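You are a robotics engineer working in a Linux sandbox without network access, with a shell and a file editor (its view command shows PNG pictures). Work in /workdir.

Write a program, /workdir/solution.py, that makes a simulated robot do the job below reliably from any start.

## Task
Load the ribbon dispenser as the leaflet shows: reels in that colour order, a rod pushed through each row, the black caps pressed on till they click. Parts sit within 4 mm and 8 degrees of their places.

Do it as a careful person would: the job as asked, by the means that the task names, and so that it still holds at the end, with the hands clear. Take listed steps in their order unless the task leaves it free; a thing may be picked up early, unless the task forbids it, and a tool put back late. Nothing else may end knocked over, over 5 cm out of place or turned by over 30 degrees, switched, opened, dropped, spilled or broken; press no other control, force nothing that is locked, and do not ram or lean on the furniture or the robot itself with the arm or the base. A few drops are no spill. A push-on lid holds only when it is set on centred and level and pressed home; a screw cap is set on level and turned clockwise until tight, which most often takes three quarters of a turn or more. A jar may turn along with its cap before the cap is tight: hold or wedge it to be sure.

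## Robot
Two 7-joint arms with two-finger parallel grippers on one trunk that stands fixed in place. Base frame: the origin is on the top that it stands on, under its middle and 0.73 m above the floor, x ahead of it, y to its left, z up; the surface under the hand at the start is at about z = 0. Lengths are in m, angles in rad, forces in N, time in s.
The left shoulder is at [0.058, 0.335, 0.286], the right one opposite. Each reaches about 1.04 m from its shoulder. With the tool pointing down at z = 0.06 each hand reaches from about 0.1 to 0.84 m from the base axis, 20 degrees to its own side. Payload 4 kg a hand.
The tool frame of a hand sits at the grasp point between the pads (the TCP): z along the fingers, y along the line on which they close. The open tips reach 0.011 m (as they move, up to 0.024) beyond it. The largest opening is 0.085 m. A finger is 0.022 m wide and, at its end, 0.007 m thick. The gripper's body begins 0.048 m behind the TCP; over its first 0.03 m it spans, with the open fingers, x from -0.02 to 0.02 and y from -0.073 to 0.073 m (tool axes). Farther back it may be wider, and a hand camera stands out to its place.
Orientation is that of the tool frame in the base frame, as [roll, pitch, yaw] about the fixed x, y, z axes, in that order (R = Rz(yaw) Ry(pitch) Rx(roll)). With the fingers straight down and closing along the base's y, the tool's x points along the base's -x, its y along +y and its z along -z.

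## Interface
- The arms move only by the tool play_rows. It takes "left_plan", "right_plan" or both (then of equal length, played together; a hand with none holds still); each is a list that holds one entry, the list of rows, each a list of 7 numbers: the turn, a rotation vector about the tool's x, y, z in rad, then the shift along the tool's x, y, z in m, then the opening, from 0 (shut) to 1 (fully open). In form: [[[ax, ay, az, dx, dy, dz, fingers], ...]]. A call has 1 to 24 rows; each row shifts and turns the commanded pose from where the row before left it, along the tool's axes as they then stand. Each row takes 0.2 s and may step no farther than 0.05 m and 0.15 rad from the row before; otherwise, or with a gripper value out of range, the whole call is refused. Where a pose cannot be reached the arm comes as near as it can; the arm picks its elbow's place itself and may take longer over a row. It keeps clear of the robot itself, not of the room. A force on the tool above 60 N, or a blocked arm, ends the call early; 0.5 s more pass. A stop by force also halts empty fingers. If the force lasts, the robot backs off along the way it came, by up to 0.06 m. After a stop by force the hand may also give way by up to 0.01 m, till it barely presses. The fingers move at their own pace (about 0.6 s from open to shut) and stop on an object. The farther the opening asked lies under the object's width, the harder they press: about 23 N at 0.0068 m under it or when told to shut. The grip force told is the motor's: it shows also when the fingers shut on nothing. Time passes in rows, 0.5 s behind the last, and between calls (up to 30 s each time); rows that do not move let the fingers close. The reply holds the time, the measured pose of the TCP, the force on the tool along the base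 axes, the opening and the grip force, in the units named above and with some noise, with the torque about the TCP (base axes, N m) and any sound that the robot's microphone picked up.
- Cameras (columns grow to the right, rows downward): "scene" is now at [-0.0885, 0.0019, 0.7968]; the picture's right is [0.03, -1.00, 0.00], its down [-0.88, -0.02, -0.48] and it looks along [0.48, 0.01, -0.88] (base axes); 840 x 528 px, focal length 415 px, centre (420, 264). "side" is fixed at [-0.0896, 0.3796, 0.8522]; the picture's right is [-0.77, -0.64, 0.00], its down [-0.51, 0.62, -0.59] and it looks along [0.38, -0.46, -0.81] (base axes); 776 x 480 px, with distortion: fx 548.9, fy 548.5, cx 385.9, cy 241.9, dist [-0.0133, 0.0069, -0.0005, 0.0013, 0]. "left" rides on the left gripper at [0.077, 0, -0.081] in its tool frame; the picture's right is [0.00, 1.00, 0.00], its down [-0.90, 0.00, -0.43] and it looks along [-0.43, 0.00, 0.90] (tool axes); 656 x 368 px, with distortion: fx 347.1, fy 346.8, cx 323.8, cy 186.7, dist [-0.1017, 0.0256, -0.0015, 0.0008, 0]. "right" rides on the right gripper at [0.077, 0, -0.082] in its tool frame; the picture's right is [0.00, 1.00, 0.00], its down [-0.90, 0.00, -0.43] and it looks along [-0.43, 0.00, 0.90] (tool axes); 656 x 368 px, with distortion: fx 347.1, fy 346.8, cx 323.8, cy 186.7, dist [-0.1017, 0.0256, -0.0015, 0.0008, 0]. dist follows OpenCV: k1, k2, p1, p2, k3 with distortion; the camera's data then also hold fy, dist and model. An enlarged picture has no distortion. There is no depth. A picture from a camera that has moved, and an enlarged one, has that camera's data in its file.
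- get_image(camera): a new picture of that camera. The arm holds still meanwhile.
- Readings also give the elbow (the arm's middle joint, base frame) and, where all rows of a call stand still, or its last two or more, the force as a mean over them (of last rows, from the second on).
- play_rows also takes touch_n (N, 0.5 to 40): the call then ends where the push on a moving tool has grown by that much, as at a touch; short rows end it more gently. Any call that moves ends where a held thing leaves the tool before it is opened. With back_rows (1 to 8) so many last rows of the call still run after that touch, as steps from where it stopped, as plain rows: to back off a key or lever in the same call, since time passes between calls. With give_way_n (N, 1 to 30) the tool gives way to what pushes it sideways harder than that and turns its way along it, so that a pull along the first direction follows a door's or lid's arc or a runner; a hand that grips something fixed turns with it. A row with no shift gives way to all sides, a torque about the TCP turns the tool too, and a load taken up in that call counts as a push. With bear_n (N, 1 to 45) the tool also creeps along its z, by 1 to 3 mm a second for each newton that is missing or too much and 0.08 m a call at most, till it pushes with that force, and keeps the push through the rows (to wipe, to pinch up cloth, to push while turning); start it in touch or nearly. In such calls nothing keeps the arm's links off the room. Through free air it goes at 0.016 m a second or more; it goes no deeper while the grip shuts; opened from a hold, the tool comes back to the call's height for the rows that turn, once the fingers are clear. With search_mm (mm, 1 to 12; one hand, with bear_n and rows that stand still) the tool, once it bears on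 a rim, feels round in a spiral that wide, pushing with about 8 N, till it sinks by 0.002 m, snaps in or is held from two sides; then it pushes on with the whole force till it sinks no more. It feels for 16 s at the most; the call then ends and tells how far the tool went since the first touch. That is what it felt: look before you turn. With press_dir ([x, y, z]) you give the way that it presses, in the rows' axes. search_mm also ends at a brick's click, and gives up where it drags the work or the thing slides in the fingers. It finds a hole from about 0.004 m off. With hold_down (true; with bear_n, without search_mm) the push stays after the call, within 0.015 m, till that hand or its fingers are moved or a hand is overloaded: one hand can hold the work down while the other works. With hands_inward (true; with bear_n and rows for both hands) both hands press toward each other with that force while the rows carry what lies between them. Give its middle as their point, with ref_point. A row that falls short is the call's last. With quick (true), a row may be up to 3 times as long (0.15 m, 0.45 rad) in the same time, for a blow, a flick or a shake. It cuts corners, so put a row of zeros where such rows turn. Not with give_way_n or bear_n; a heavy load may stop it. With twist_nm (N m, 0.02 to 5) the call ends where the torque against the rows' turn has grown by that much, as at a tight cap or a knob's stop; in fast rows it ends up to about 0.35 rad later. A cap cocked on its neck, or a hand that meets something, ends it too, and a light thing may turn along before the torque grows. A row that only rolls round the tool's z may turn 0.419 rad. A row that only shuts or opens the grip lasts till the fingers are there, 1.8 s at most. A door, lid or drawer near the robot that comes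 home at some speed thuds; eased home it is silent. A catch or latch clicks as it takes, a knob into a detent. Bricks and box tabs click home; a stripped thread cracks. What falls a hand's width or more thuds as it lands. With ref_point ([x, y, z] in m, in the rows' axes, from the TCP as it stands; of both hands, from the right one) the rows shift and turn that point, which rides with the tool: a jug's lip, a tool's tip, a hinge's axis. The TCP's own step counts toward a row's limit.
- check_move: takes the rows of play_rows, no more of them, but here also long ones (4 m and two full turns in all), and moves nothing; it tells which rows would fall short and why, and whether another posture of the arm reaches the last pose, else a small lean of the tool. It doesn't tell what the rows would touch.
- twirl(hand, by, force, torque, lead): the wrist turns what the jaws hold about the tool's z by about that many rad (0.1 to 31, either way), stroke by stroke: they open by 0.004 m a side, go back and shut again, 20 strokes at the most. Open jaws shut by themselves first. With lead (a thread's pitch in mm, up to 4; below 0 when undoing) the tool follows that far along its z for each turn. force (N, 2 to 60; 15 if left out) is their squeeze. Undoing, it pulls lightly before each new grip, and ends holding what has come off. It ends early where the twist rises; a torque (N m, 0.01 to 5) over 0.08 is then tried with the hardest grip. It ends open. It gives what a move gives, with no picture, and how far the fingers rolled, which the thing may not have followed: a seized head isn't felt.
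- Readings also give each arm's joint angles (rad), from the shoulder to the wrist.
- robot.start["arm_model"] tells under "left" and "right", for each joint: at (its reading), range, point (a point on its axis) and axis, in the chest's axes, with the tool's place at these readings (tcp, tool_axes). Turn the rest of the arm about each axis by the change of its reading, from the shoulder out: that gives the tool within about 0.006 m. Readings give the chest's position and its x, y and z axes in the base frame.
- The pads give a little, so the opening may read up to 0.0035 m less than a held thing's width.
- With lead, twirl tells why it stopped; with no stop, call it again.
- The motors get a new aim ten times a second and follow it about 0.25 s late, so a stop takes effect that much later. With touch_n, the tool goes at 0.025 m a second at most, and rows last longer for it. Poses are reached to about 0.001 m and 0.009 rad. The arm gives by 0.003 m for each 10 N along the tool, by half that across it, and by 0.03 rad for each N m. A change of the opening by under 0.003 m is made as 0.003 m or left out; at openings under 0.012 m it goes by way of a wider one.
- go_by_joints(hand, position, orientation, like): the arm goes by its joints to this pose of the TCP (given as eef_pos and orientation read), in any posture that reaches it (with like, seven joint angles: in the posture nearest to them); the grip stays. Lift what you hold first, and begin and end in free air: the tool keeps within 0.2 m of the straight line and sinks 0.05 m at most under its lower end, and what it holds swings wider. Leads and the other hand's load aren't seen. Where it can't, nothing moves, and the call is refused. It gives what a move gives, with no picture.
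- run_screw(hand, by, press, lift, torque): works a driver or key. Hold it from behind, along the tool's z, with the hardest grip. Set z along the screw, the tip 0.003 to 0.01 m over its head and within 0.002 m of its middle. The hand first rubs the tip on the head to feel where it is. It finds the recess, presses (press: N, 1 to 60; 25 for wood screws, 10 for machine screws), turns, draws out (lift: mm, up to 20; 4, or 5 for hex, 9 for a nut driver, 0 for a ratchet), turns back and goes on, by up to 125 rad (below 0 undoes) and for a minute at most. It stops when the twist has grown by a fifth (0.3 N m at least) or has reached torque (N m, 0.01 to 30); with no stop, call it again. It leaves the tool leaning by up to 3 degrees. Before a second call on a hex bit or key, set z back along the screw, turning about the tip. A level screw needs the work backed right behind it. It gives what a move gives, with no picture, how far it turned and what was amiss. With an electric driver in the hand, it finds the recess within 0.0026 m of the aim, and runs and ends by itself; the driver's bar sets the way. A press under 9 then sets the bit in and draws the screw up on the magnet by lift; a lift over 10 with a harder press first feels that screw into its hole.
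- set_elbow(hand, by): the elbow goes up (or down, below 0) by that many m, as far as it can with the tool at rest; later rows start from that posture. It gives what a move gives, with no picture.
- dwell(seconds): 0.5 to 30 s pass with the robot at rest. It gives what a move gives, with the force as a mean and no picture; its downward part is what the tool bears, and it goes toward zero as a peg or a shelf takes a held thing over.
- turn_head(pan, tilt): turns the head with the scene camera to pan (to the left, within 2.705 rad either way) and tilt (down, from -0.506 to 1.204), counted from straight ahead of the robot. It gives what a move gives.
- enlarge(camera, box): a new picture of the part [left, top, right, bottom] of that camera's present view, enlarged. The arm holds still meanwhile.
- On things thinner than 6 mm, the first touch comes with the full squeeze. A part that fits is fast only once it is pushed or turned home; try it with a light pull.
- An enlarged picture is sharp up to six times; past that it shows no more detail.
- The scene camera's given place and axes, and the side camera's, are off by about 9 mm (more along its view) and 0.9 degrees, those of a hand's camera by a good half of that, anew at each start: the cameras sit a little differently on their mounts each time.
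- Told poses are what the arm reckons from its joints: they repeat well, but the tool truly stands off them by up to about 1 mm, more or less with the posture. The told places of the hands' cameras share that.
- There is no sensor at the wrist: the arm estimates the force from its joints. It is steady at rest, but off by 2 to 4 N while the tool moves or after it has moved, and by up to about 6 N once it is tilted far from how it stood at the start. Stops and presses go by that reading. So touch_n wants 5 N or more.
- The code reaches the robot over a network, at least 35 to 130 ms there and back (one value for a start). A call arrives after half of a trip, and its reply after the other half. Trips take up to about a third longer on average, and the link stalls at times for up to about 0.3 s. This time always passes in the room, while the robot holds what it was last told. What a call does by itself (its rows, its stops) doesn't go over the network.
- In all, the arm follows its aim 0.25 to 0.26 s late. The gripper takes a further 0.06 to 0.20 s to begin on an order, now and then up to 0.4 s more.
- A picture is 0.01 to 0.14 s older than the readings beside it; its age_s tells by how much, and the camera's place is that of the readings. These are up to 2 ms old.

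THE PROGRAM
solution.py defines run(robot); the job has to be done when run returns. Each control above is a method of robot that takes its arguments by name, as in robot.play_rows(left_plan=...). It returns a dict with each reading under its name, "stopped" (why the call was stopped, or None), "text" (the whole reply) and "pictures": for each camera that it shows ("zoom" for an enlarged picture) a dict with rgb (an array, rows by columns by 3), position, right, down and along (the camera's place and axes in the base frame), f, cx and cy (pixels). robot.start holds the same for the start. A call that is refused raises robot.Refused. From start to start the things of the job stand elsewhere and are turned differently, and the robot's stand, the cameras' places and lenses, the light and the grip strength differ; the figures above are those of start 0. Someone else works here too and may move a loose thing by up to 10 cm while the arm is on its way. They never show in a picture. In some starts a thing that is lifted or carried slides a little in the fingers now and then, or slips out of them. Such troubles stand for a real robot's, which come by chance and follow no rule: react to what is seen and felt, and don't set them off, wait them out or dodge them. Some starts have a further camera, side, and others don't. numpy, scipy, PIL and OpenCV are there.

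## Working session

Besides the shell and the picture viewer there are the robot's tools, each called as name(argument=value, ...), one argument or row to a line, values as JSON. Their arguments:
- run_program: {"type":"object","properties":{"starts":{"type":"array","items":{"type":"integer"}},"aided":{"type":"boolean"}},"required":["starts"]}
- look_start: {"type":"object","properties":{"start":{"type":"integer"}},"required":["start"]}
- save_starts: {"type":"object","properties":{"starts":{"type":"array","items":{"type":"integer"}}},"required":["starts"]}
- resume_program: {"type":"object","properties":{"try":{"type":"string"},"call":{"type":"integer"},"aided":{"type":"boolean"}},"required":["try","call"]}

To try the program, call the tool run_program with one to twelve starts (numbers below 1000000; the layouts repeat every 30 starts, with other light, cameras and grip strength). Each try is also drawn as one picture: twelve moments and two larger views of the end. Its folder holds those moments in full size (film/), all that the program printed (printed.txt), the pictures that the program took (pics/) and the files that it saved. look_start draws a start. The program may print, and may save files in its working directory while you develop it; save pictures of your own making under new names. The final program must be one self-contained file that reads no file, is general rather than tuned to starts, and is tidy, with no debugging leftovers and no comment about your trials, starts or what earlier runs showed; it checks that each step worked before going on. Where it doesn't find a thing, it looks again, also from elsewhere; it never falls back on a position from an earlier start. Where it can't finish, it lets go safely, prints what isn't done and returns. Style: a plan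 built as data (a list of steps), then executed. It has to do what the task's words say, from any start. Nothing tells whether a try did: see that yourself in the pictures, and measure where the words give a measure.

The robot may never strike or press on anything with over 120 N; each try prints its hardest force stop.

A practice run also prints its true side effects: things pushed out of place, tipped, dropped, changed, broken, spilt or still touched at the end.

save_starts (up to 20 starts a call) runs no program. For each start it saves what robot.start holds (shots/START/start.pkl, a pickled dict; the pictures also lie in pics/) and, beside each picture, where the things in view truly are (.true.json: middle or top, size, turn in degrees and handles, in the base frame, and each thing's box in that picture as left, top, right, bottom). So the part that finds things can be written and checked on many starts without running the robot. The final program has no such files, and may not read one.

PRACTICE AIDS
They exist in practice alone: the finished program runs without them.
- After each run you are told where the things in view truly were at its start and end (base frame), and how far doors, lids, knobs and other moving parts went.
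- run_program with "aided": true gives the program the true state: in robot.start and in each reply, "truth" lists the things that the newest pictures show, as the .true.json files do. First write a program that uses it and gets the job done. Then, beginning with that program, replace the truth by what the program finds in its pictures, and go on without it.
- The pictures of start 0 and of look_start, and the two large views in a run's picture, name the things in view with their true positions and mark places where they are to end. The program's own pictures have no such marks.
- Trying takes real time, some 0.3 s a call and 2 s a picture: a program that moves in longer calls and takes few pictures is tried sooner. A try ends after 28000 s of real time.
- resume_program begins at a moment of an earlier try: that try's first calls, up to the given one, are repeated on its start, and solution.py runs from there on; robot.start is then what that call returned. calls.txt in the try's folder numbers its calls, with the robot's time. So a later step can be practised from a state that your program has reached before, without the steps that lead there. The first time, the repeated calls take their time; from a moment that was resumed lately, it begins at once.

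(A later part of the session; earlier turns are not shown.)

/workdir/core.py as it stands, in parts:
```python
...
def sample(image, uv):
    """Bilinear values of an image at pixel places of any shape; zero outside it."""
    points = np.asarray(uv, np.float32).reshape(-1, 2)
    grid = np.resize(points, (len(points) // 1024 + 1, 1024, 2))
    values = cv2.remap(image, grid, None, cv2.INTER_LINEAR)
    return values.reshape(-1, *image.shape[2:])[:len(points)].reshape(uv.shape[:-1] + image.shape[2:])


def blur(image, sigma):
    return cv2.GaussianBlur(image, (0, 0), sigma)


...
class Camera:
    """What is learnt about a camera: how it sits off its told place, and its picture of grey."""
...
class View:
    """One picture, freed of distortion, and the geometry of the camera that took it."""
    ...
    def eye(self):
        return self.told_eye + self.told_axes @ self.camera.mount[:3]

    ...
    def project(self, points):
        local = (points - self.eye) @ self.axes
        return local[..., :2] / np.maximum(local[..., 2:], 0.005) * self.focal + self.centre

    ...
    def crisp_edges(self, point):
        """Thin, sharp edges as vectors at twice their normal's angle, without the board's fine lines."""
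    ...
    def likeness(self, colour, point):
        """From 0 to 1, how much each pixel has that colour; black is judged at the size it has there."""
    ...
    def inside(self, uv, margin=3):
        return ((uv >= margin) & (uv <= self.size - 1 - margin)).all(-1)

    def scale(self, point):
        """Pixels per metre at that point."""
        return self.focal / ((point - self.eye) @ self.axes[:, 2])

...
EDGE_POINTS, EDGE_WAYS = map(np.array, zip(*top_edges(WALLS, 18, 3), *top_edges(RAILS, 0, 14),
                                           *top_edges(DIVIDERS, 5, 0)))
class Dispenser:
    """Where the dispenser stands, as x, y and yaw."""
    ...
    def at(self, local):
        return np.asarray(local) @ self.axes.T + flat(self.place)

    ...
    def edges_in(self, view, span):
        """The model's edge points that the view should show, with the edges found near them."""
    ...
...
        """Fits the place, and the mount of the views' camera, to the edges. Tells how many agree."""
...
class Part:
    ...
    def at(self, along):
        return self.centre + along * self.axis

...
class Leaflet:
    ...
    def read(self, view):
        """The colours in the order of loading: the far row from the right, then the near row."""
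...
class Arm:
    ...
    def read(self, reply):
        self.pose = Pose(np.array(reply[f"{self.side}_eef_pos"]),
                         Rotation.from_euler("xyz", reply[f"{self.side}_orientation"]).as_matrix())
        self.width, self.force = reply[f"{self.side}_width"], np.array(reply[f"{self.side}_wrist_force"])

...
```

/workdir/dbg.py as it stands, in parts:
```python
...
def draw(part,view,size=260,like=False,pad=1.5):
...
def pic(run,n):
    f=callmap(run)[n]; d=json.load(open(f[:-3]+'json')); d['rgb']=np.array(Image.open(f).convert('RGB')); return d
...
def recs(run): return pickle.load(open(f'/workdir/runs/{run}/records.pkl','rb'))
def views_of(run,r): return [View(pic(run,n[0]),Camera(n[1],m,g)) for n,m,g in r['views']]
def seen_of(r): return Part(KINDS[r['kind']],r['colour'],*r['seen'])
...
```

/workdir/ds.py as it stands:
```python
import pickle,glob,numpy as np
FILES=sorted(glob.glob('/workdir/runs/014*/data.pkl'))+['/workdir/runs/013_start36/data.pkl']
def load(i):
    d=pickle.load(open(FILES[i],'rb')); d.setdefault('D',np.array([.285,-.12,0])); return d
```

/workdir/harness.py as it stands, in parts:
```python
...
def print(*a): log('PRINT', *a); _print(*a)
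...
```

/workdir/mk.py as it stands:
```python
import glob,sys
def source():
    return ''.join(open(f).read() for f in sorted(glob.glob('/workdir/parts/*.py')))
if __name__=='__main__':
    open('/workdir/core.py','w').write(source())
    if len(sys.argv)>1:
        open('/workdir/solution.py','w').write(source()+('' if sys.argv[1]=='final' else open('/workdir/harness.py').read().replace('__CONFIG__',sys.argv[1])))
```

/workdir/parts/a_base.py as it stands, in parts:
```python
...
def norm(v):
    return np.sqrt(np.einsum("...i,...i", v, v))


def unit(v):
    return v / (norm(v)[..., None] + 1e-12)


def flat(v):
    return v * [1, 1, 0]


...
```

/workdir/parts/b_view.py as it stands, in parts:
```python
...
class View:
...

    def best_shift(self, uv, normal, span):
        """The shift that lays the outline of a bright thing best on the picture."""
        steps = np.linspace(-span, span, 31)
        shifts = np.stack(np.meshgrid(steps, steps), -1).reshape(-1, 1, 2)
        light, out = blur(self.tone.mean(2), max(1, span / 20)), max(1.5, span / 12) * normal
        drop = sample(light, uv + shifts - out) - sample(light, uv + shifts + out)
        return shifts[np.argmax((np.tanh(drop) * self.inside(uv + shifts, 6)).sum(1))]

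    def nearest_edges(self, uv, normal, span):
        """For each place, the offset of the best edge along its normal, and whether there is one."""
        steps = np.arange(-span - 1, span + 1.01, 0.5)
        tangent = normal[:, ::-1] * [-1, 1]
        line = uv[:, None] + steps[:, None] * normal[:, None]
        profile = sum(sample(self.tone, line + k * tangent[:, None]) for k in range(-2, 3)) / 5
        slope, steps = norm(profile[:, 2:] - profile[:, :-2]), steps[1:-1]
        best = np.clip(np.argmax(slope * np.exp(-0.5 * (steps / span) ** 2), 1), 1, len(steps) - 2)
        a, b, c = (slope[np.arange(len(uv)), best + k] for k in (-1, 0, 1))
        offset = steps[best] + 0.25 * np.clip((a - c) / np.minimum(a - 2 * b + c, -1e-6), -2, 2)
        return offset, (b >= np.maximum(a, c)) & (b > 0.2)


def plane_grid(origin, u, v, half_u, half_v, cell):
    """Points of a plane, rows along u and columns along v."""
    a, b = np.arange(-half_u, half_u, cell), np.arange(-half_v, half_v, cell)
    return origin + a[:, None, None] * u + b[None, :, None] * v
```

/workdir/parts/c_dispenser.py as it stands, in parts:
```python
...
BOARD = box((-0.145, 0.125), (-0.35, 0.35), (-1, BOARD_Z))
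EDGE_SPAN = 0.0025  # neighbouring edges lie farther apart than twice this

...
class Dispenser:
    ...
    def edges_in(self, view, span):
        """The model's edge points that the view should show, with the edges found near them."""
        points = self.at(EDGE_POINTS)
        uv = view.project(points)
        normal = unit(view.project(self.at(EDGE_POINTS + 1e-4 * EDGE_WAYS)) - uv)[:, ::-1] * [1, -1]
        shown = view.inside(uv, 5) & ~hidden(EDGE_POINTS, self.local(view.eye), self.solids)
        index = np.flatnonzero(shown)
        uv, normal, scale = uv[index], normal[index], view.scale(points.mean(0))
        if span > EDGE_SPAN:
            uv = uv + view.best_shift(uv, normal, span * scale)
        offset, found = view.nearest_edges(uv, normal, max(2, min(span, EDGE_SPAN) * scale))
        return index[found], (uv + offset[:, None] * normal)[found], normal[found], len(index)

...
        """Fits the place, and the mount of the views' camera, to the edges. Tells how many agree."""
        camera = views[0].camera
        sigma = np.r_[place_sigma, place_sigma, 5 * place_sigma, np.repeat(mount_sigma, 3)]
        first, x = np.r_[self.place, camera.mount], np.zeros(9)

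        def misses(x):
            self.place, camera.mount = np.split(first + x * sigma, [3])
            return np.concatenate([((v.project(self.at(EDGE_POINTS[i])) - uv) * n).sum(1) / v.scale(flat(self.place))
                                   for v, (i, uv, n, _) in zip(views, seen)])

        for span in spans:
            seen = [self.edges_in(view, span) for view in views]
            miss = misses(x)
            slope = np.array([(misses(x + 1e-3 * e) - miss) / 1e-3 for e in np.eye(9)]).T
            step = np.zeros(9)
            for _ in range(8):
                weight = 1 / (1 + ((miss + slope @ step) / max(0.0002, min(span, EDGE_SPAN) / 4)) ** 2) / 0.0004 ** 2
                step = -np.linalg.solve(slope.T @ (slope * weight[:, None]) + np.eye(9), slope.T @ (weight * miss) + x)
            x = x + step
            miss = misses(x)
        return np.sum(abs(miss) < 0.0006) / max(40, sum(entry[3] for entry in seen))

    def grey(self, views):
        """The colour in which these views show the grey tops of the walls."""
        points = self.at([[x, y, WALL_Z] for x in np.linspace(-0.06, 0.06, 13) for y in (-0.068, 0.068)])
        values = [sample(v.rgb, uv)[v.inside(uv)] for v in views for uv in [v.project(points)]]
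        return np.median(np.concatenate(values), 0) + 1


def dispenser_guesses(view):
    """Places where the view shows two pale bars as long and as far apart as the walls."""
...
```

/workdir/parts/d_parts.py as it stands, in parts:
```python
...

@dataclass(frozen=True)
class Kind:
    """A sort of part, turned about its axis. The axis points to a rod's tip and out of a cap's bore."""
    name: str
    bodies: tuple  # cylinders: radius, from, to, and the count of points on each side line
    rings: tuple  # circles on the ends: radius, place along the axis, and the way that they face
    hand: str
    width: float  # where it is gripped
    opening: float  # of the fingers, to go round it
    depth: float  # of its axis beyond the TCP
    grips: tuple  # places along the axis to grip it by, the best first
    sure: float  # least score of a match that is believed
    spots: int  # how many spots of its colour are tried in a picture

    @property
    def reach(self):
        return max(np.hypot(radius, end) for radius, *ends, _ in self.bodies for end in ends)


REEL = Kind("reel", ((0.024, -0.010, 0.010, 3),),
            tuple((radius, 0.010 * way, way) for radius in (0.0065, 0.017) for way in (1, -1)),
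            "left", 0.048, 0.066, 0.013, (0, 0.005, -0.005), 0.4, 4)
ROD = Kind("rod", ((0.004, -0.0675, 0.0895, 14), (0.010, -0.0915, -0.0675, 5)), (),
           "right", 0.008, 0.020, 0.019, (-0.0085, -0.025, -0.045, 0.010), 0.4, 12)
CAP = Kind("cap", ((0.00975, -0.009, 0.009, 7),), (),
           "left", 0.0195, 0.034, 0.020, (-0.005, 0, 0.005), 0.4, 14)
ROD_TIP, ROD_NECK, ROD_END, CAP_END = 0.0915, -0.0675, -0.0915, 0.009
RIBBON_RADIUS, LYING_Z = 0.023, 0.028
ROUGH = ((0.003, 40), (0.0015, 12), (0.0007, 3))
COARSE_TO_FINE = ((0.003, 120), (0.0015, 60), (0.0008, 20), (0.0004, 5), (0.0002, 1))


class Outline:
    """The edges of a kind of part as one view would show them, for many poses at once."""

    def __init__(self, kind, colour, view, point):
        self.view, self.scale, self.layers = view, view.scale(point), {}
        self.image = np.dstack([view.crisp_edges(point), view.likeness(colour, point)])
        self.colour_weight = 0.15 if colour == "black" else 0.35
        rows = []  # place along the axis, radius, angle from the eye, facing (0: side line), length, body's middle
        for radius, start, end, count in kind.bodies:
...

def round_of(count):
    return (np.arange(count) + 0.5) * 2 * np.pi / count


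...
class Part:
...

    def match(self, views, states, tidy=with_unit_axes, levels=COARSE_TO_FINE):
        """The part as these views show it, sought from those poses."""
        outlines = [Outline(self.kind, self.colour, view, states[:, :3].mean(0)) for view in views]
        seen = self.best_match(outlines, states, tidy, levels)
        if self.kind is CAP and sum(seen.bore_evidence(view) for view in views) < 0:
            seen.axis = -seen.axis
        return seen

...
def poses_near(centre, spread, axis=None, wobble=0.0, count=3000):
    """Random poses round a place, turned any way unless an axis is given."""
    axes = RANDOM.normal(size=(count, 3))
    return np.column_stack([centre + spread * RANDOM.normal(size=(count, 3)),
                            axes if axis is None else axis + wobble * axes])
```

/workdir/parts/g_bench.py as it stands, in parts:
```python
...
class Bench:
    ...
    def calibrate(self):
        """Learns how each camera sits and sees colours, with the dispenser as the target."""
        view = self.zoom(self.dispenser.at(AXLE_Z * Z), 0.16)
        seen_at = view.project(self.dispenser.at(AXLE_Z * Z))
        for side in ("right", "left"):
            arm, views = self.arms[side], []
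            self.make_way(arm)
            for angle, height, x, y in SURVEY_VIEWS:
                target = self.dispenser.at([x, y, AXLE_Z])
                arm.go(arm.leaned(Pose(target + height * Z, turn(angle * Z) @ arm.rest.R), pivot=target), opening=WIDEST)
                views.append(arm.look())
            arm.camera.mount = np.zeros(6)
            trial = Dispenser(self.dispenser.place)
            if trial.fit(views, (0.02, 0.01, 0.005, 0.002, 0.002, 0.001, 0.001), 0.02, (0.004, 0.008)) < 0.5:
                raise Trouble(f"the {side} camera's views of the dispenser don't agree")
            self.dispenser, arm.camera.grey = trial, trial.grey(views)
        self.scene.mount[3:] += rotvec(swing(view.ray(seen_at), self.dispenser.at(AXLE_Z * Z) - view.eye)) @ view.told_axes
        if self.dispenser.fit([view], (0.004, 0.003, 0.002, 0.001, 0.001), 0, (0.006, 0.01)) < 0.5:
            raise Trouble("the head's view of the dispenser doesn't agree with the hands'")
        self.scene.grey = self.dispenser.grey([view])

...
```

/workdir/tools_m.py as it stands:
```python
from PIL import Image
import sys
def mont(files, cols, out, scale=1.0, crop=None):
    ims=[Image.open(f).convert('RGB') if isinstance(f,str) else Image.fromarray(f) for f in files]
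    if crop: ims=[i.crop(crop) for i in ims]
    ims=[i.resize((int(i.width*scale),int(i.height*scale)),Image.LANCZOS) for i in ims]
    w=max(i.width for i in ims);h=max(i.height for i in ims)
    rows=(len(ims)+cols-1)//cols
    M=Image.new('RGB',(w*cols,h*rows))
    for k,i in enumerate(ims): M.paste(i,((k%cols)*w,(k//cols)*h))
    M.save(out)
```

View /workdir/v/a.png

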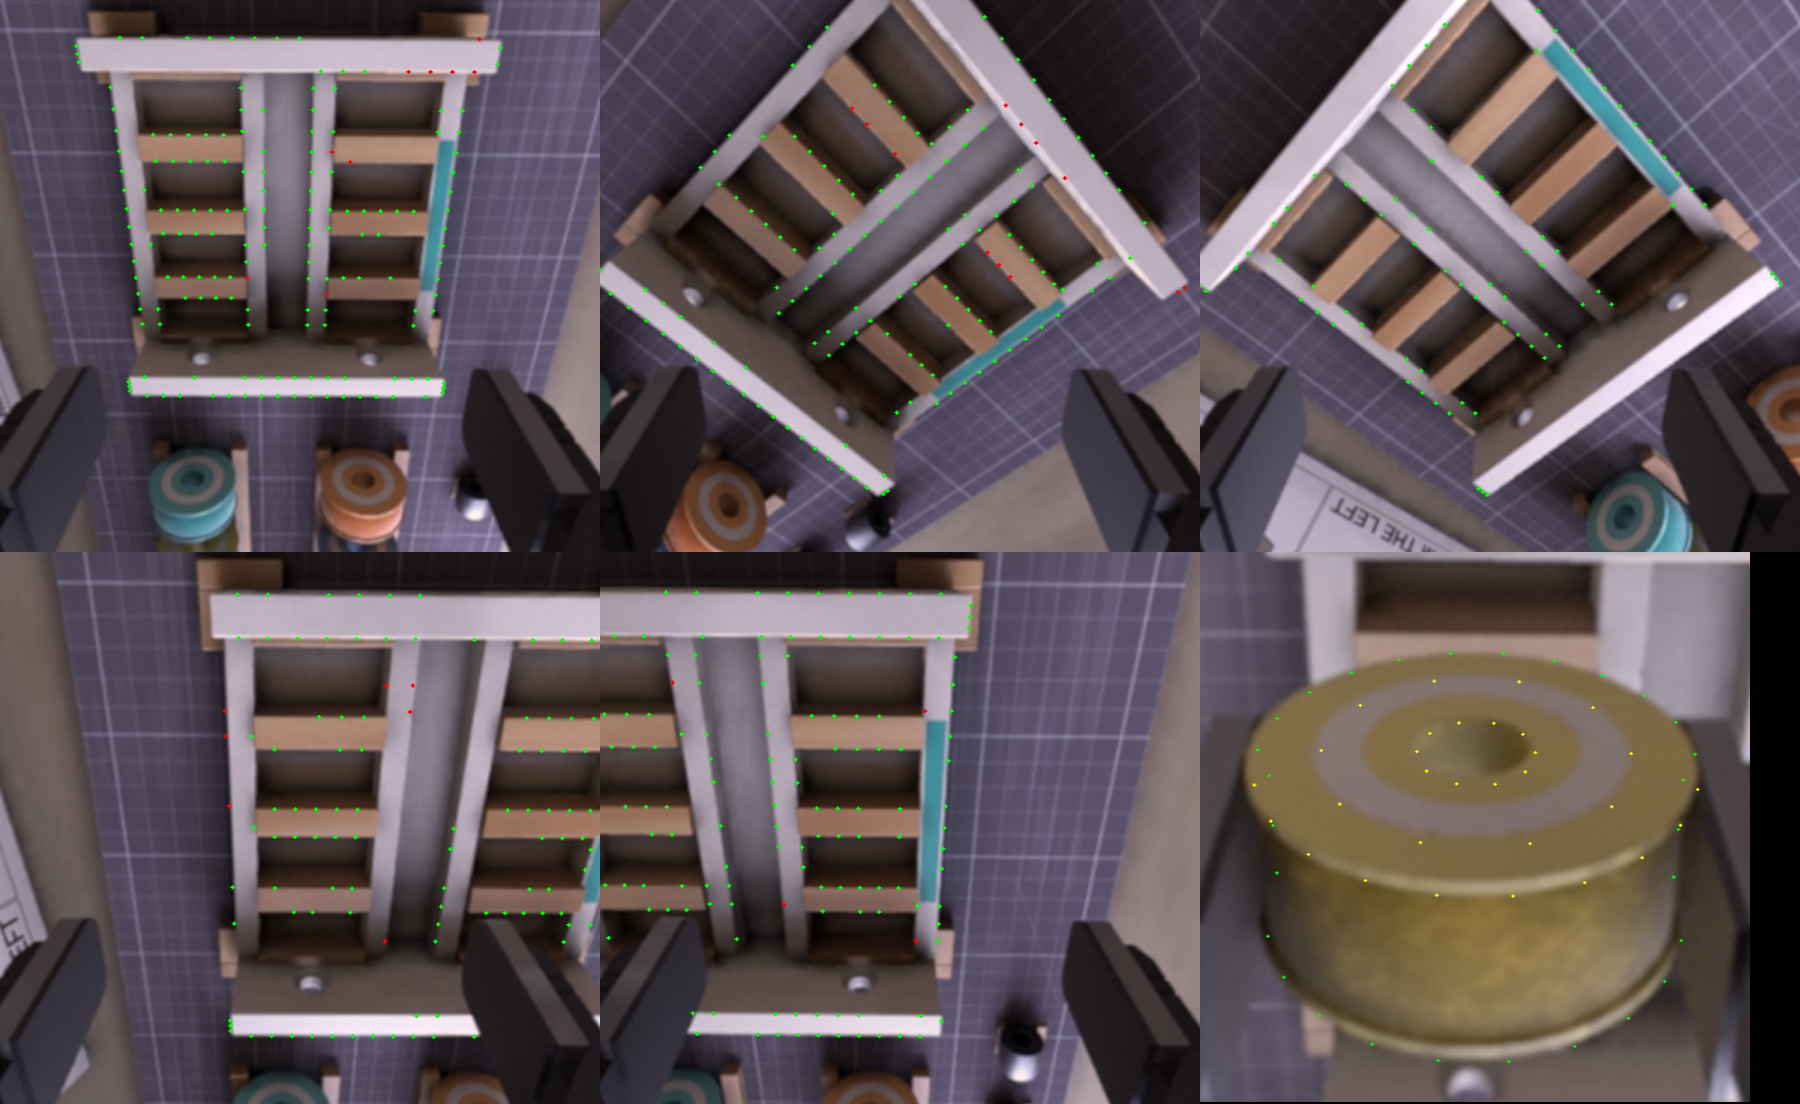

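```bash
cd /workdir; cat > t9.py <<'E'
from dbg import *
import sys
run=sys.argv[1]
for side,N in(('right',(11,13,15,17,19)),('left',(23,25,27,29,31))):
  cam=Camera(side); vs=[View(pic(run,n),cam) for n in N]; H=Dispenser([.3366,.0301,-.0006])
  H.fit(vs,(.02,.01,.005,.002),.02,(.004,.008)); C=[]
  for v in vs:
    h=Dispenser(H.place); h.fit([v],(.004,.002,.002,.001,.001),.003); C.append(h.edges_in(v,.001))
  def f(x):
    H.place=x[:3]; cam.mount=x[3:]
    return np.concatenate([((v.project(H.at(EDGE_POINTS[i]))-uv)*n).sum(1)/v.scale(flat(H.place)) for v,(i,uv,n,_) in zip(vs,C)]+[x[3:]/([.004]*3+[.008]*3)*.0004])*1000
  from scipy.optimize import least_squares
  s=least_squares(f,np.r_[H.place,cam.mount],x_scale=.001); f(s.x); print(side,s.x*1000,s.fun.std().round(2))
  for v in vs:
    h=Dispenser(H.place); print('  ',round(h.fit([v],(.002,.002,.001,.001),.003),2),(h.place-H.place)*1000,v.told_eye*1000)
E
python3 t9.py 015_start1
```

```text
right [335.3  31.2  -4.4   2.8  -4.6  -5.8  -2.5  -2.1   0.5] 0.52
   0.8 [ 0.4  0.6 -0.6] [337.5  98.3 241.8]
   0.7 [ 0.2 -0.6  1.8] [282.6  73.8 212.8]
   0.73 [-0.3 -0.4  0.1] [392.9  73.9 213.1]
   0.63 [-0.4  0.1 -1.7] [387.4  97.8 192.7]
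   0.59 [0.2 0.  1.1] [286.6  96.8 192.6]
left [335.6  29.5  -1.3   0.2  -0.2  -4.6  -7.2  -1.   -9.6] 0.46
   0.68 [-0.1  0.6  0.1] [336.1 -44.5 243.8]
   0.6 [ 0.6 -0.4 -0.2] [391.5 -21.6 213.7]
   0.6 [ 0.  -0.5  1. ] [281.3 -21.7 214. ]
   0.63 [-0.5  0.1 -0.7] [387.  -44.6 193.9]
   0.66 [0.2 0.1 0.8] [285.3 -44.5 193.5]
```

```bash
cd /workdir; python3 - <<'E'
s=open('parts/c_dispenser.py').read()
a=s.index("    def fit("); b=s.index("    def grey(")
s=s[:a]+'''    def adjust(self, views, edges, place_sigma, mount_sigma, outlier):
        """Moves the place, and the mount of the views' camera, onto the edges. Tells what is left over."""
        camera = views[0].camera
        sigma = np.r_[place_sigma, place_sigma, 5 * place_sigma, np.repeat(mount_sigma, 3)]
        first, step = np.r_[self.place, camera.mount], np.zeros(9)
        prior = np.r_[0, 0, 0, camera.mount] / (sigma + 1e-12) * (sigma > 0)

        def misses(x):
            self.place, camera.mount = np.split(first + x * sigma, [3])
            return np.concatenate([((v.project(self.at(EDGE_POINTS[i])) - uv) * n).sum(1) / v.scale(flat(self.place))
                                   for v, (i, uv, n, _) in zip(views, edges)])

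        miss = misses(step)
        slope = np.array([(misses(1e-3 * e) - miss) / 1e-3 for e in np.eye(9)]).T
        for _ in range(8):
            weight = 1 / (1 + ((miss + slope @ step) / outlier) ** 2) / 0.0004 ** 2
            step = -np.linalg.solve(slope.T @ (slope * weight[:, None]) + np.eye(9), slope.T @ (weight * miss) + prior)
        return abs(misses(step))

    def fit(self, views, spans, place_sigma, mount_sigma=(0, 0)):
        """Fits to the edges found within ever smaller spans. Tells what share of them agree."""
        for span in spans:
            edges = [self.edges_in(view, span) for view in views]
            miss = self.adjust(views, edges, place_sigma, mount_sigma, max(0.0002, min(span, EDGE_SPAN) / 4))
        return np.sum(miss < 0.0006) / max(40, sum(shown for *_, shown in edges))

    def fit_with_hand_camera(self, views):
        """Like fit. Each of the arm's poses is a little off, so each view's edges are picked by a fit of its own."""
        self.fit(views, (0.02, 0.01, 0.005), 0.02, HAND_MOUNT)
        for _ in range(2):
            edges = []
            for view in views:
                alone = Dispenser(self.place)
                alone.fit([view], (0.004, 0.002, 0.002, 0.001), 0.003)
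                edges.append(alone.edges_in(view, 0.001))
            miss = self.adjust(views, edges, 0.02, HAND_MOUNT, 0.002)
        return np.sum(miss < 0.001) / max(40, sum(shown for *_, shown in edges))

'''+s[b:]
s=s.replace("EDGE_SPAN = 0.0025","HAND_MOUNT, HEAD_MOUNT = (0.004, 0.008), (0.006, 0.01)  # how far a camera may be shifted and turned\nEDGE_SPAN = 0.0025")
open('parts/c_dispenser.py','w').write(s)
s=open('parts/g_bench.py').read()
s=s.replace("trial.fit(views, (0.02, 0.01, 0.005, 0.002, 0.002, 0.001, 0.001), 0.02, (0.004, 0.008)) < 0.5","trial.fit_with_hand_camera(views) < 0.45").replace("0, (0.006, 0.01)) < 0.5","0, HEAD_MOUNT) < 0.45")
open('parts/g_bench.py','w').write(s)

s=open('parts/d_parts.py').read()
a=s.index("@dataclass(frozen=True)"); b=s.index("def round_of")
s=s[:a]+'''@dataclass(frozen=True)
class Kind:
    """A sort of part, turned about its axis. The axis points to a rod's tip and out of a cap's bore."""
    name: str
    hand: str
    bodies: tuple  # cylinders: radius, from, to, and the count of points on each side line
    width: float  # where it is gripped
    opening: float  # of the fingers, to go round it
    depth: float  # of its axis beyond the TCP
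    grips: tuple  # places along the axis to grip it by, the best first
    spots: int  # how many spots of its colour are tried in a picture
    rings: tuple = ()  # circles on its ends: radius and place along the axis
    bands: tuple = ()  # circles round its flank, likewise

    @property
    def reach(self):
        return max(np.hypot(radius, end) for radius, *ends, _ in self.bodies for end in ends)


ROD_TIP, ROD_NECK, ROD_END, CAP_END, RIBBON_RADIUS = 0.0915, -0.0675, -0.0915, 0.009, 0.023
REEL = Kind("reel", "left", ((0.024, -0.010, 0.010, 3),), 0.048, 0.066, 0.013, (0, 0.005, -0.005), 4,
            rings=tuple(product((0.0065, 0.012, 0.017), (0.010, -0.010))), bands=((0.024, 0.0085), (0.024, -0.0085)))
ROD = Kind("rod", "right", ((0.004, ROD_NECK, ROD_TIP - 0.001, 16), (0.010, ROD_END, ROD_NECK, 5)),
           0.008, 0.020, 0.019, (-0.0085, -0.025, -0.045, 0.010), 12)
CAP = Kind("cap", "left", ((0.00975, -CAP_END, CAP_END, 7),), 0.0195, 0.034, 0.020, (-0.005, 0, 0.005), 10)
LYING_Z, SURE = 0.028, 0.4
ROUGH = ((0.003, 40), (0.0015, 12), (0.0007, 3))
EXACT = ((0.003, 120), (0.0015, 60), (0.0008, 30), (0.0004, 8), (0.0002, 2))


class Outline:
    """The edges of a kind of part as one view would show them, for many poses at once."""

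    def __init__(self, kind, colour, view, point, hider=None):
        self.view, self.scale, self.hider, self.layers = view, view.scale(point), hider, {}
        self.image = np.dstack([view.crisp_edges(point), view.likeness(colour, point)])
        self.colour_weight = 0.15 if kind is CAP else 0.3
        rows = []  # place along the axis, radius, angle from the eye, length, body, facing, on the flank, side line

        def circle(radius, along, body, facing, on_flank, count):
            rows.extend((along, radius, angle, 2 * np.pi * radius / count, body, facing, on_flank, 0)
                        for angle in round_of(count))

        for body, (radius, start, end, count) in enumerate(kind.bodies):
            rows += [(start + (end - start) * (k + 0.5) / count, min(radius, RIBBON_RADIUS), side * np.pi / 2,
                      (end - start) / count, body, 0, 0, 1) for k in range(count) for side in (1, -1)]
            for along, facing in ((start, -1), (end, 1)):
                circle(radius, along, body, facing, 1, 22 if radius > 0.005 else 6)
        for radius, along in kind.rings:
            circle(radius, along, 0, np.sign(along), 0, 10)
        for radius, along in kind.bands:
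            circle(radius, along, 0, 0, 1, 22)
        self.along, self.radius, angle, self.length, body, self.facing, on_flank, side = np.float32(rows).T
        self.on_flank, self.side, self.cos = on_flank > 0, side > 0, np.cos(angle)
        self.middle = np.float32([(start + end) / 2 for _, start, end, _ in kind.bodies])[body.astype(int)]
        self.bodies = np.float32(body[:, None] == range(len(kind.bodies)))
        self.girth = np.float32([np.pi * radius + 2 * (end - start) for radius, start, end, _ in kind.bodies])
        self.points = np.column_stack([self.along, self.radius * self.cos, self.radius * np.sin(angle)])
        self.ways = np.column_stack([side, -np.sin(angle) * (1 - side), self.cos * (1 - side)])

    def trace(self, states):
        """Pixel places, outward normals and bodies' middles; weights as an edge and as a bound."""
        centre = np.float32((states[:, :3] - self.view.eye) @ self.view.axes)
        axis = np.float32(states[:, 3:] @ self.view.axes)
        eye_along = -(centre * axis).sum(1, keepdims=True)
        to_eye = -centre - eye_along * axis
        axes = np.stack([axis, unit(to_eye), np.cross(axis, unit(to_eye))], 1)
        points, ways = centre[:, None] + self.points @ axes, self.ways @ axes
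        middle = centre[:, None] + self.middle[:, None] * axis[:, None]
        xy, middle = (p[..., :2] / np.maximum(p[..., 2:], 0.005) for p in (points, middle))
        normal = (ways[..., :2] - xy * ways[..., 2:])[..., ::-1] * np.float32([1, -1])
        stretch = norm(normal) + 1e-6
        normal *= (np.sign((normal * (xy - middle)).sum(-1)) / stretch)[..., None]
        face = (eye_along - self.along) * self.facing / norm(centre)[:, None]
        flank = self.on_flank & (self.cos * norm(to_eye)[:, None] > self.radius)
        edge = np.where(flank | self.side, 1, np.clip(4 * face, 0, 1) * np.where(self.on_flank, 1, 0.7))
        bound = self.on_flank & (self.facing != 0) & ((face > 0) != flank) | self.side
        uv, middle = (p * self.view.focal + np.float32(self.view.centre) for p in (xy, middle))
        weight = self.length * np.minimum(stretch, 1) * self.view.inside(uv, 4)
        if self.hider:
            weight = weight * ~self.hider(states[:, None, :3] + self.along[:, None] * states[:, None, 3:])
        return uv, normal, middle, edge * weight, bound * weight

    def score(self, states, coarseness):
        """From about 0 to 1, how well the picture bears out each pose by its edges and its colour."""
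        width = max(0.8, 0.6 * coarseness * self.scale)
        if coarseness not in self.layers:
            layer = blur(self.image, width)
            layer[..., :2] *= 2.5 * width
            layer[..., :2] /= np.maximum(1, norm(layer[..., :2]))[..., None]
            self.layers[coarseness] = layer
        uv, normal, middle, edge, bound = self.trace(states)
        gap = (1.5 * width + 0.0005 * self.scale) * normal
        on, inner, outer, core = (sample(self.layers[coarseness], places) for places in
                                  (uv, uv - gap, uv + gap, (uv + middle) / 2))
        x, y = np.moveaxis(normal, -1, 0)
        aligned = np.maximum(on[..., 0] * (x * x - y * y) + on[..., 1] * 2 * x * y, 0)
        edges = (aligned * edge) @ self.bodies / (edge @ self.bodies + 0.4 * self.girth)
        colour = (((inner + core) / 2 - outer)[..., 2] * bound) @ self.bodies / (bound @ self.bodies + 0.1 * self.girth)
        by_body = 1.3 * (1 - self.colour_weight) * edges + self.colour_weight * colour
        return (by_body.mean(1) + by_body.min(1)) / 2


'''+s[b:]
s=s.replace("def match(self, views, states, tidy=with_unit_axes, levels=COARSE_TO_FINE):","def match(self, views, states, tidy=with_unit_axes, levels=EXACT, hider=None):").replace("states[:, :3].mean(0)) for view","states[:, :3].mean(0), hider) for view")
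open('parts/d_parts.py','w').write(s)
import re
for f in('g_bench','h_job'):
    s=open(f'parts/{f}.py').read(); s=re.sub(r'\w+\.kind\.sure','SURE',s).replace('COARSE_TO_FINE','EXACT'); open(f'parts/{f}.py','w').write(s)
E
python3 mk.py
cat > t9.py <<'E'
from dbg import *
import ds
run='015_start1'; out={}
for side,N in(('right',(11,13,15,17,19)),('left',(23,25,27,29,31))):
  cam=Camera(side); vs=[View(pic(run,n),cam) for n in N]; H=Dispenser([.3366,.0201,.003]); print(round(H.fit_with_hand_camera(vs),2),H.place*1000,cam.mount*1000); out[side]=cam.mount
for i in range(8):
  d=ds.load(i)
  for side in('left','right'):
    cam=Camera(side); vs=[View(d[side[0]+'_cal%d'%k],cam) for k in range(4)]; H=Dispenser(d['D']*[1,1,0]+[.005,.008,.01]); print(round(H.fit_with_hand_camera(vs),2),(H.place-d['D'])*1000,end=' ')
  print()
R=recs(run); ims=[]
for r in R:
    if r['views'][0][0][1]=='zoom' or r['who']=='shows_done': continue
    vs=views_of(run,r)
    for v in vs: v.camera.mount=out.get(v.camera.name,v.camera.mount)
    g=seen_of(r); s=g.match(vs,poses_near(g.centre,.004,g.axis,.05)); print(r['who'],s,'%.2f'%s.score,(s.centre-r['truth']['centre'])*1000,np.degrees(s.axis[[0,2]]*np.sign(s.axis[1])),r['truth']['tilt'])
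    if len(ims)<2 or (r['kind']=='rod' and len(ims)<3): ims.append(draw(s,vs[0],500,pad=1.2))
mont(ims,3,'v/a.png')
E
python3 t9.py
```

```text
0.7 [335.4  31.1  -3.8] [ 3.  -4.8 -5.6 -3.4 -2.8  0.3]
0.63 [335.6  29.5  -1. ] [ 0.3 -0.3 -4.6 -7.5 -1.6 -9.9]
0.47 [ 0.3 30.8  1.4] 0.77 [-0.1 -0.1 -5. ] 
0.21 [ 2.1  6.  -2.3] 0.72 [ 0.5  0.2 -5.2] 
0.83 [-0.1 -0.9  2.4] 0.64 [-0.8 -0.8  6.1] 
0.75 [-0.2 -0.7 18.6] 0.71 [-0.4  0.3 -0.2] 
0.76 [ -0.3  -1.1 -16.2] 0.71 [-0.2 -0.6 14.8] 
0.8 [-0.9  0.7  7. ] 0.71 [-1.3  0.2  4.1] 
0.24 [-2.   3.3 -4.8] 0.78 [-0.3  0.9 -6.5] 
0.22 [0.8 5.1 4.2] 0.68 [ 0.6  0.3 17.2] 
inspect yellow reel 0.54 [ 0.7 -0.4 -1. ] [-0.1 -0.5] 90
check_hold yellow reel 0.62 [ 0.3 -1.5 -0.4] [0.2 4.7] 86
inspect orange reel 0.58 [ 0.2 -0.2 -1.9] [ 0.2 -0.6] 90
check_hold orange reel 0.62 [ 0.5  0.4 -2.9] [-2.3  1.9] 88
inspect orange reel 0.58 [ 0.3  0.5 -3.4] [-0.1 -0.5] 90
inspect red reel 0.62 [ 0.7  0.1 -2.9] [ 0.3 -0.3] 90
check_hold red reel 0.61 [ 0.  -0.6 -0.5] [-1.5  2. ] 88
check_hold red reel 0.60 [-0.1 -0.5 -0.5] [-1.9 -0.2] 90
inspect pink reel 0.49 [ 1.1 -0.1 -1.6] [-0.3 -0.2] 90
check_hold pink reel 0.54 [-0.3 -0.5 -0.5] [-1.7  1.5] 88
inspect purple reel 0.56 [ 0.5 -0.2 -1.8] [ 0.4 -0.1] 90
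check_hold purple reel 0.49 [ 0.4 -0.2 -1.4] [-0.4 -0.5] 90
inspect blue reel 0.56 [ 0.6 -0.3 -1.3] [-0.4 -0.2] 90
check_hold blue reel 0.58 [ 0.1 -0.2 -0.6] [2.5 2.8] 88
inspect teal reel 0.58 [ 0.3 -0.6 -1.1] [ 0.2 -0.2] 90
check_hold teal reel 0.58 [ 0.2 -0.6 -0.1] [1.3 4.1] 86
inspect green reel 0.59 [ 0.7  0.  -1.6] [-0.2 -0.3] 90
check_hold green reel 0.63 [ 0.4 -0.5 -0. ] [-0.9 -1. ] 91
inspect wood rod 0.57 [-0.2  4.3  1.7] [0.7 2.4] 87
check_hold wood rod 0.34 [ 0.4  1.1 -0.5] [ 0.5 -1.2] 90
inspect wood rod 0.24 [ 33.1  10.1 -30.2] [0.6 1.3] 90
inspect wood rod 0.59 [-0.4  4.1  0.8] [0.7 1.8] 87
check_hold wood rod 0.38 [ 1.5  0.  -0.9] [0.2 7. ] 83
check_hold wood rod 0.41 [0.8 0.6 0.1] [ 0.2 14.2] 75
check_hold wood rod 0.38 [0.5 0.6 0.3] [ 0.5 11.4] 77
```

View /workdir/v/a.png

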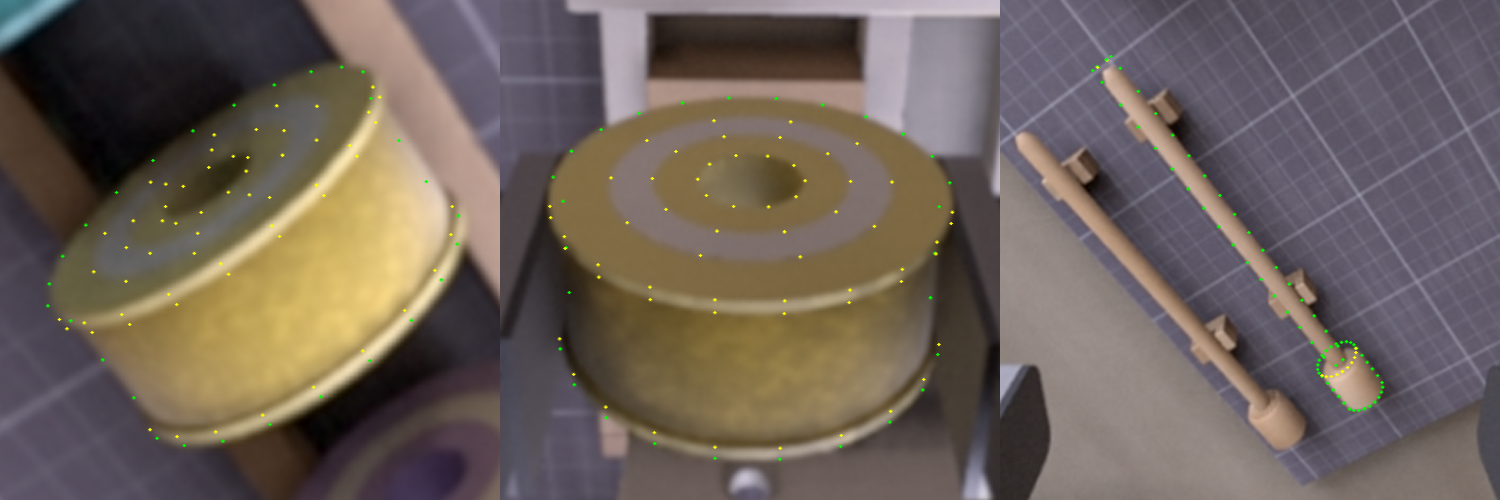

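```bash
cd /workdir; python3 - <<'E'
s=open('parts/b_view.py').read()
a=s.index("    def best_shift("); b=s.index("    def nearest_edges(")
s=s[:a]+'''    def best_outline(self, outlines, normal, span):
        """Of many outlines of a bright thing, spread over that span, the one that fits best."""
        light, out = blur(self.tone.mean(2), max(1, span / 20)), max(1.5, span / 12) * normal
        drop = sample(light, outlines - out) - sample(light, outlines + out)
        return outlines[np.argmax((np.tanh(drop) * self.inside(outlines, 6)).sum(1))]

'''+s[b:]
open('parts/b_view.py','w').write(s)
s=open('parts/c_dispenser.py').read()
s=s.replace("            uv = uv + view.best_shift(uv, normal, span * scale)\n","            shifts = plane_grid(0 * Z, X, Y, span, span, span / 15).reshape(-1, 1, 3)\n            uv = view.best_outline(view.project(points[index] + shifts), normal, span * scale)\n")
s=s.replace("max(0.0002, min(span, EDGE_SPAN) / 4)","span / 4")
open('parts/c_dispenser.py','w').write(s)
E
python3 mk.py
cat > t9.py <<'E'
from dbg import *
import ds
for i in range(8):
  d=ds.load(i)
  for side in('left','right'):
    cam=Camera(side); vs=[View(d[side[0]+'_cal%d'%k],cam) for k in range(4)]
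    for off in ([.005,.008,.01],[-.012,.012,-.02],[.012,-.012,.02]):
      cam.mount=np.zeros(6); H=Dispenser(d['D']*[1,1,0]+off); print(round(H.fit_with_hand_camera(vs),2),(H.place-d['D'])[:2]*1000,end=' ')
  cam=Camera('scene'); H=Dispenser(dispenser_guesses(View(d['scene'],cam))[0]); print(round(H.fit([View(d['z_disp'],cam)],(.012,.008,.004,.002,.001),.02),2),(H.place-d['D'])*1000)
cal=pickle.load(open('cal.pkl','rb')); d=ds.load(2); v=View(d['z_rod'],cal[2][0]['scene']); ax=unit(np.array([0,1,.052])); c=d['D']+[-.082,-.218,.027]
up=unit(np.cross(ax,v.eye-c)); g=plane_grid(c,up,ax,.016,.1,.000125); im=sample(v.rgb,v.project(g)).astype(np.uint8)
for t in np.arange(-.1,.1,.005): cv2.line(im,(int((t+.1)/.000125),0),(int((t+.1)/.000125),12 if round(t*1000)%10 else 25),(0,255,0))
for t in (-.01,-.004,.004,.01): cv2.line(im,(0,int((t+.016)/.000125)),(30,int((t+.016)/.000125)),(0,255,0))
v=View(d['z_cap'],cal[2][0]['scene']); c=d['D']+[-.113,.124,.022]; up=unit(np.cross(Y,v.eye-c)); g=plane_grid(c,up,Y,.016,.02,.000125); im2=np.clip(1.5*sample(v.rgb,v.project(g)),0,255).astype(np.uint8)
for t in np.arange(-.02,.02,.005): cv2.line(im2,(int((t+.02)/.000125),0),(int((t+.02)/.000125),12),(0,255,0))
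mont([np.hstack([im[:,:500],im[:,1300:],im2])],1,'v/a.png')
E
python3 t9.py
```

```text
0.8 [ 0.4 -0.9] 0.47 [ 0.4 30.8] 0.79 [ 0.4 -0.9] 0.76 [-0.1 -0.1] 0.76 [-0.1 -0.1] 0.76 [-0.1 -0.1] 0.52 [ 7.9  4.  -2.8]
0.79 [ 1.3 -0.8] 0.78 [ 1.3 -0.7] 0.77 [ 1.3 -0.7] 0.71 [0.5 0.2] 0.7 [0.5 0.2] 0.7 [0.5 0.2] 0.46 [-0.9 -7.3  0.4]
0.83 [-0.1 -0.9] 0.82 [-0.1 -0.9] 0.81 [-0.1 -0.9] 0.65 [-0.8 -0.9] 0.65 [-0.8 -0.9] 0.64 [-0.8 -0.9] 0.38 [ -2.7  -4.3 -17.3]
0.74 [-0.2 -0.7] 0.76 [-0.2 -0.7] 0.74 [-0.2 -0.7] 0.73 [-0.4  0.3] 0.71 [-0.4  0.3] 0.72 [-0.4  0.3] 0.7 [ 2.2  5.4 -6.1]
0.75 [-0.3 -1.1] 0.77 [-0.3 -1. ] 0.75 [-0.4 -1. ] 0.71 [-0.2 -0.6] 0.71 [-0.3 -0.6] 0.71 [-0.2 -0.6] 0.68 [ 1.7 -1.9 -9.2]
0.8 [-0.9  0.7] 0.8 [-0.9  0.7] 0.8 [-0.9  0.7] 0.71 [-1.3  0.2] 0.7 [-1.3  0.2] 0.7 [-1.3  0.2] 0.5 [-0.9 -2.7 11.3]
0.7 [-0.3  1. ] 0.7 [-0.3  1. ] 0.71 [-0.3  1. ] 0.78 [-0.3  0.9] 0.78 [-0.3  0.9] 0.8 [-0.3  0.9] 0.55 [ 6.8 10.9 -2.2]
0.47 [ 0.8 -0.2] 0.67 [ 1.  -0.4] 0.38 [ 0.9 -0.3] 0.66 [0.5 0.3] 0.66 [0.5 0.3] 0.66 [0.6 0.3] 0.58 [-2.3  0.8 -7.8]
```

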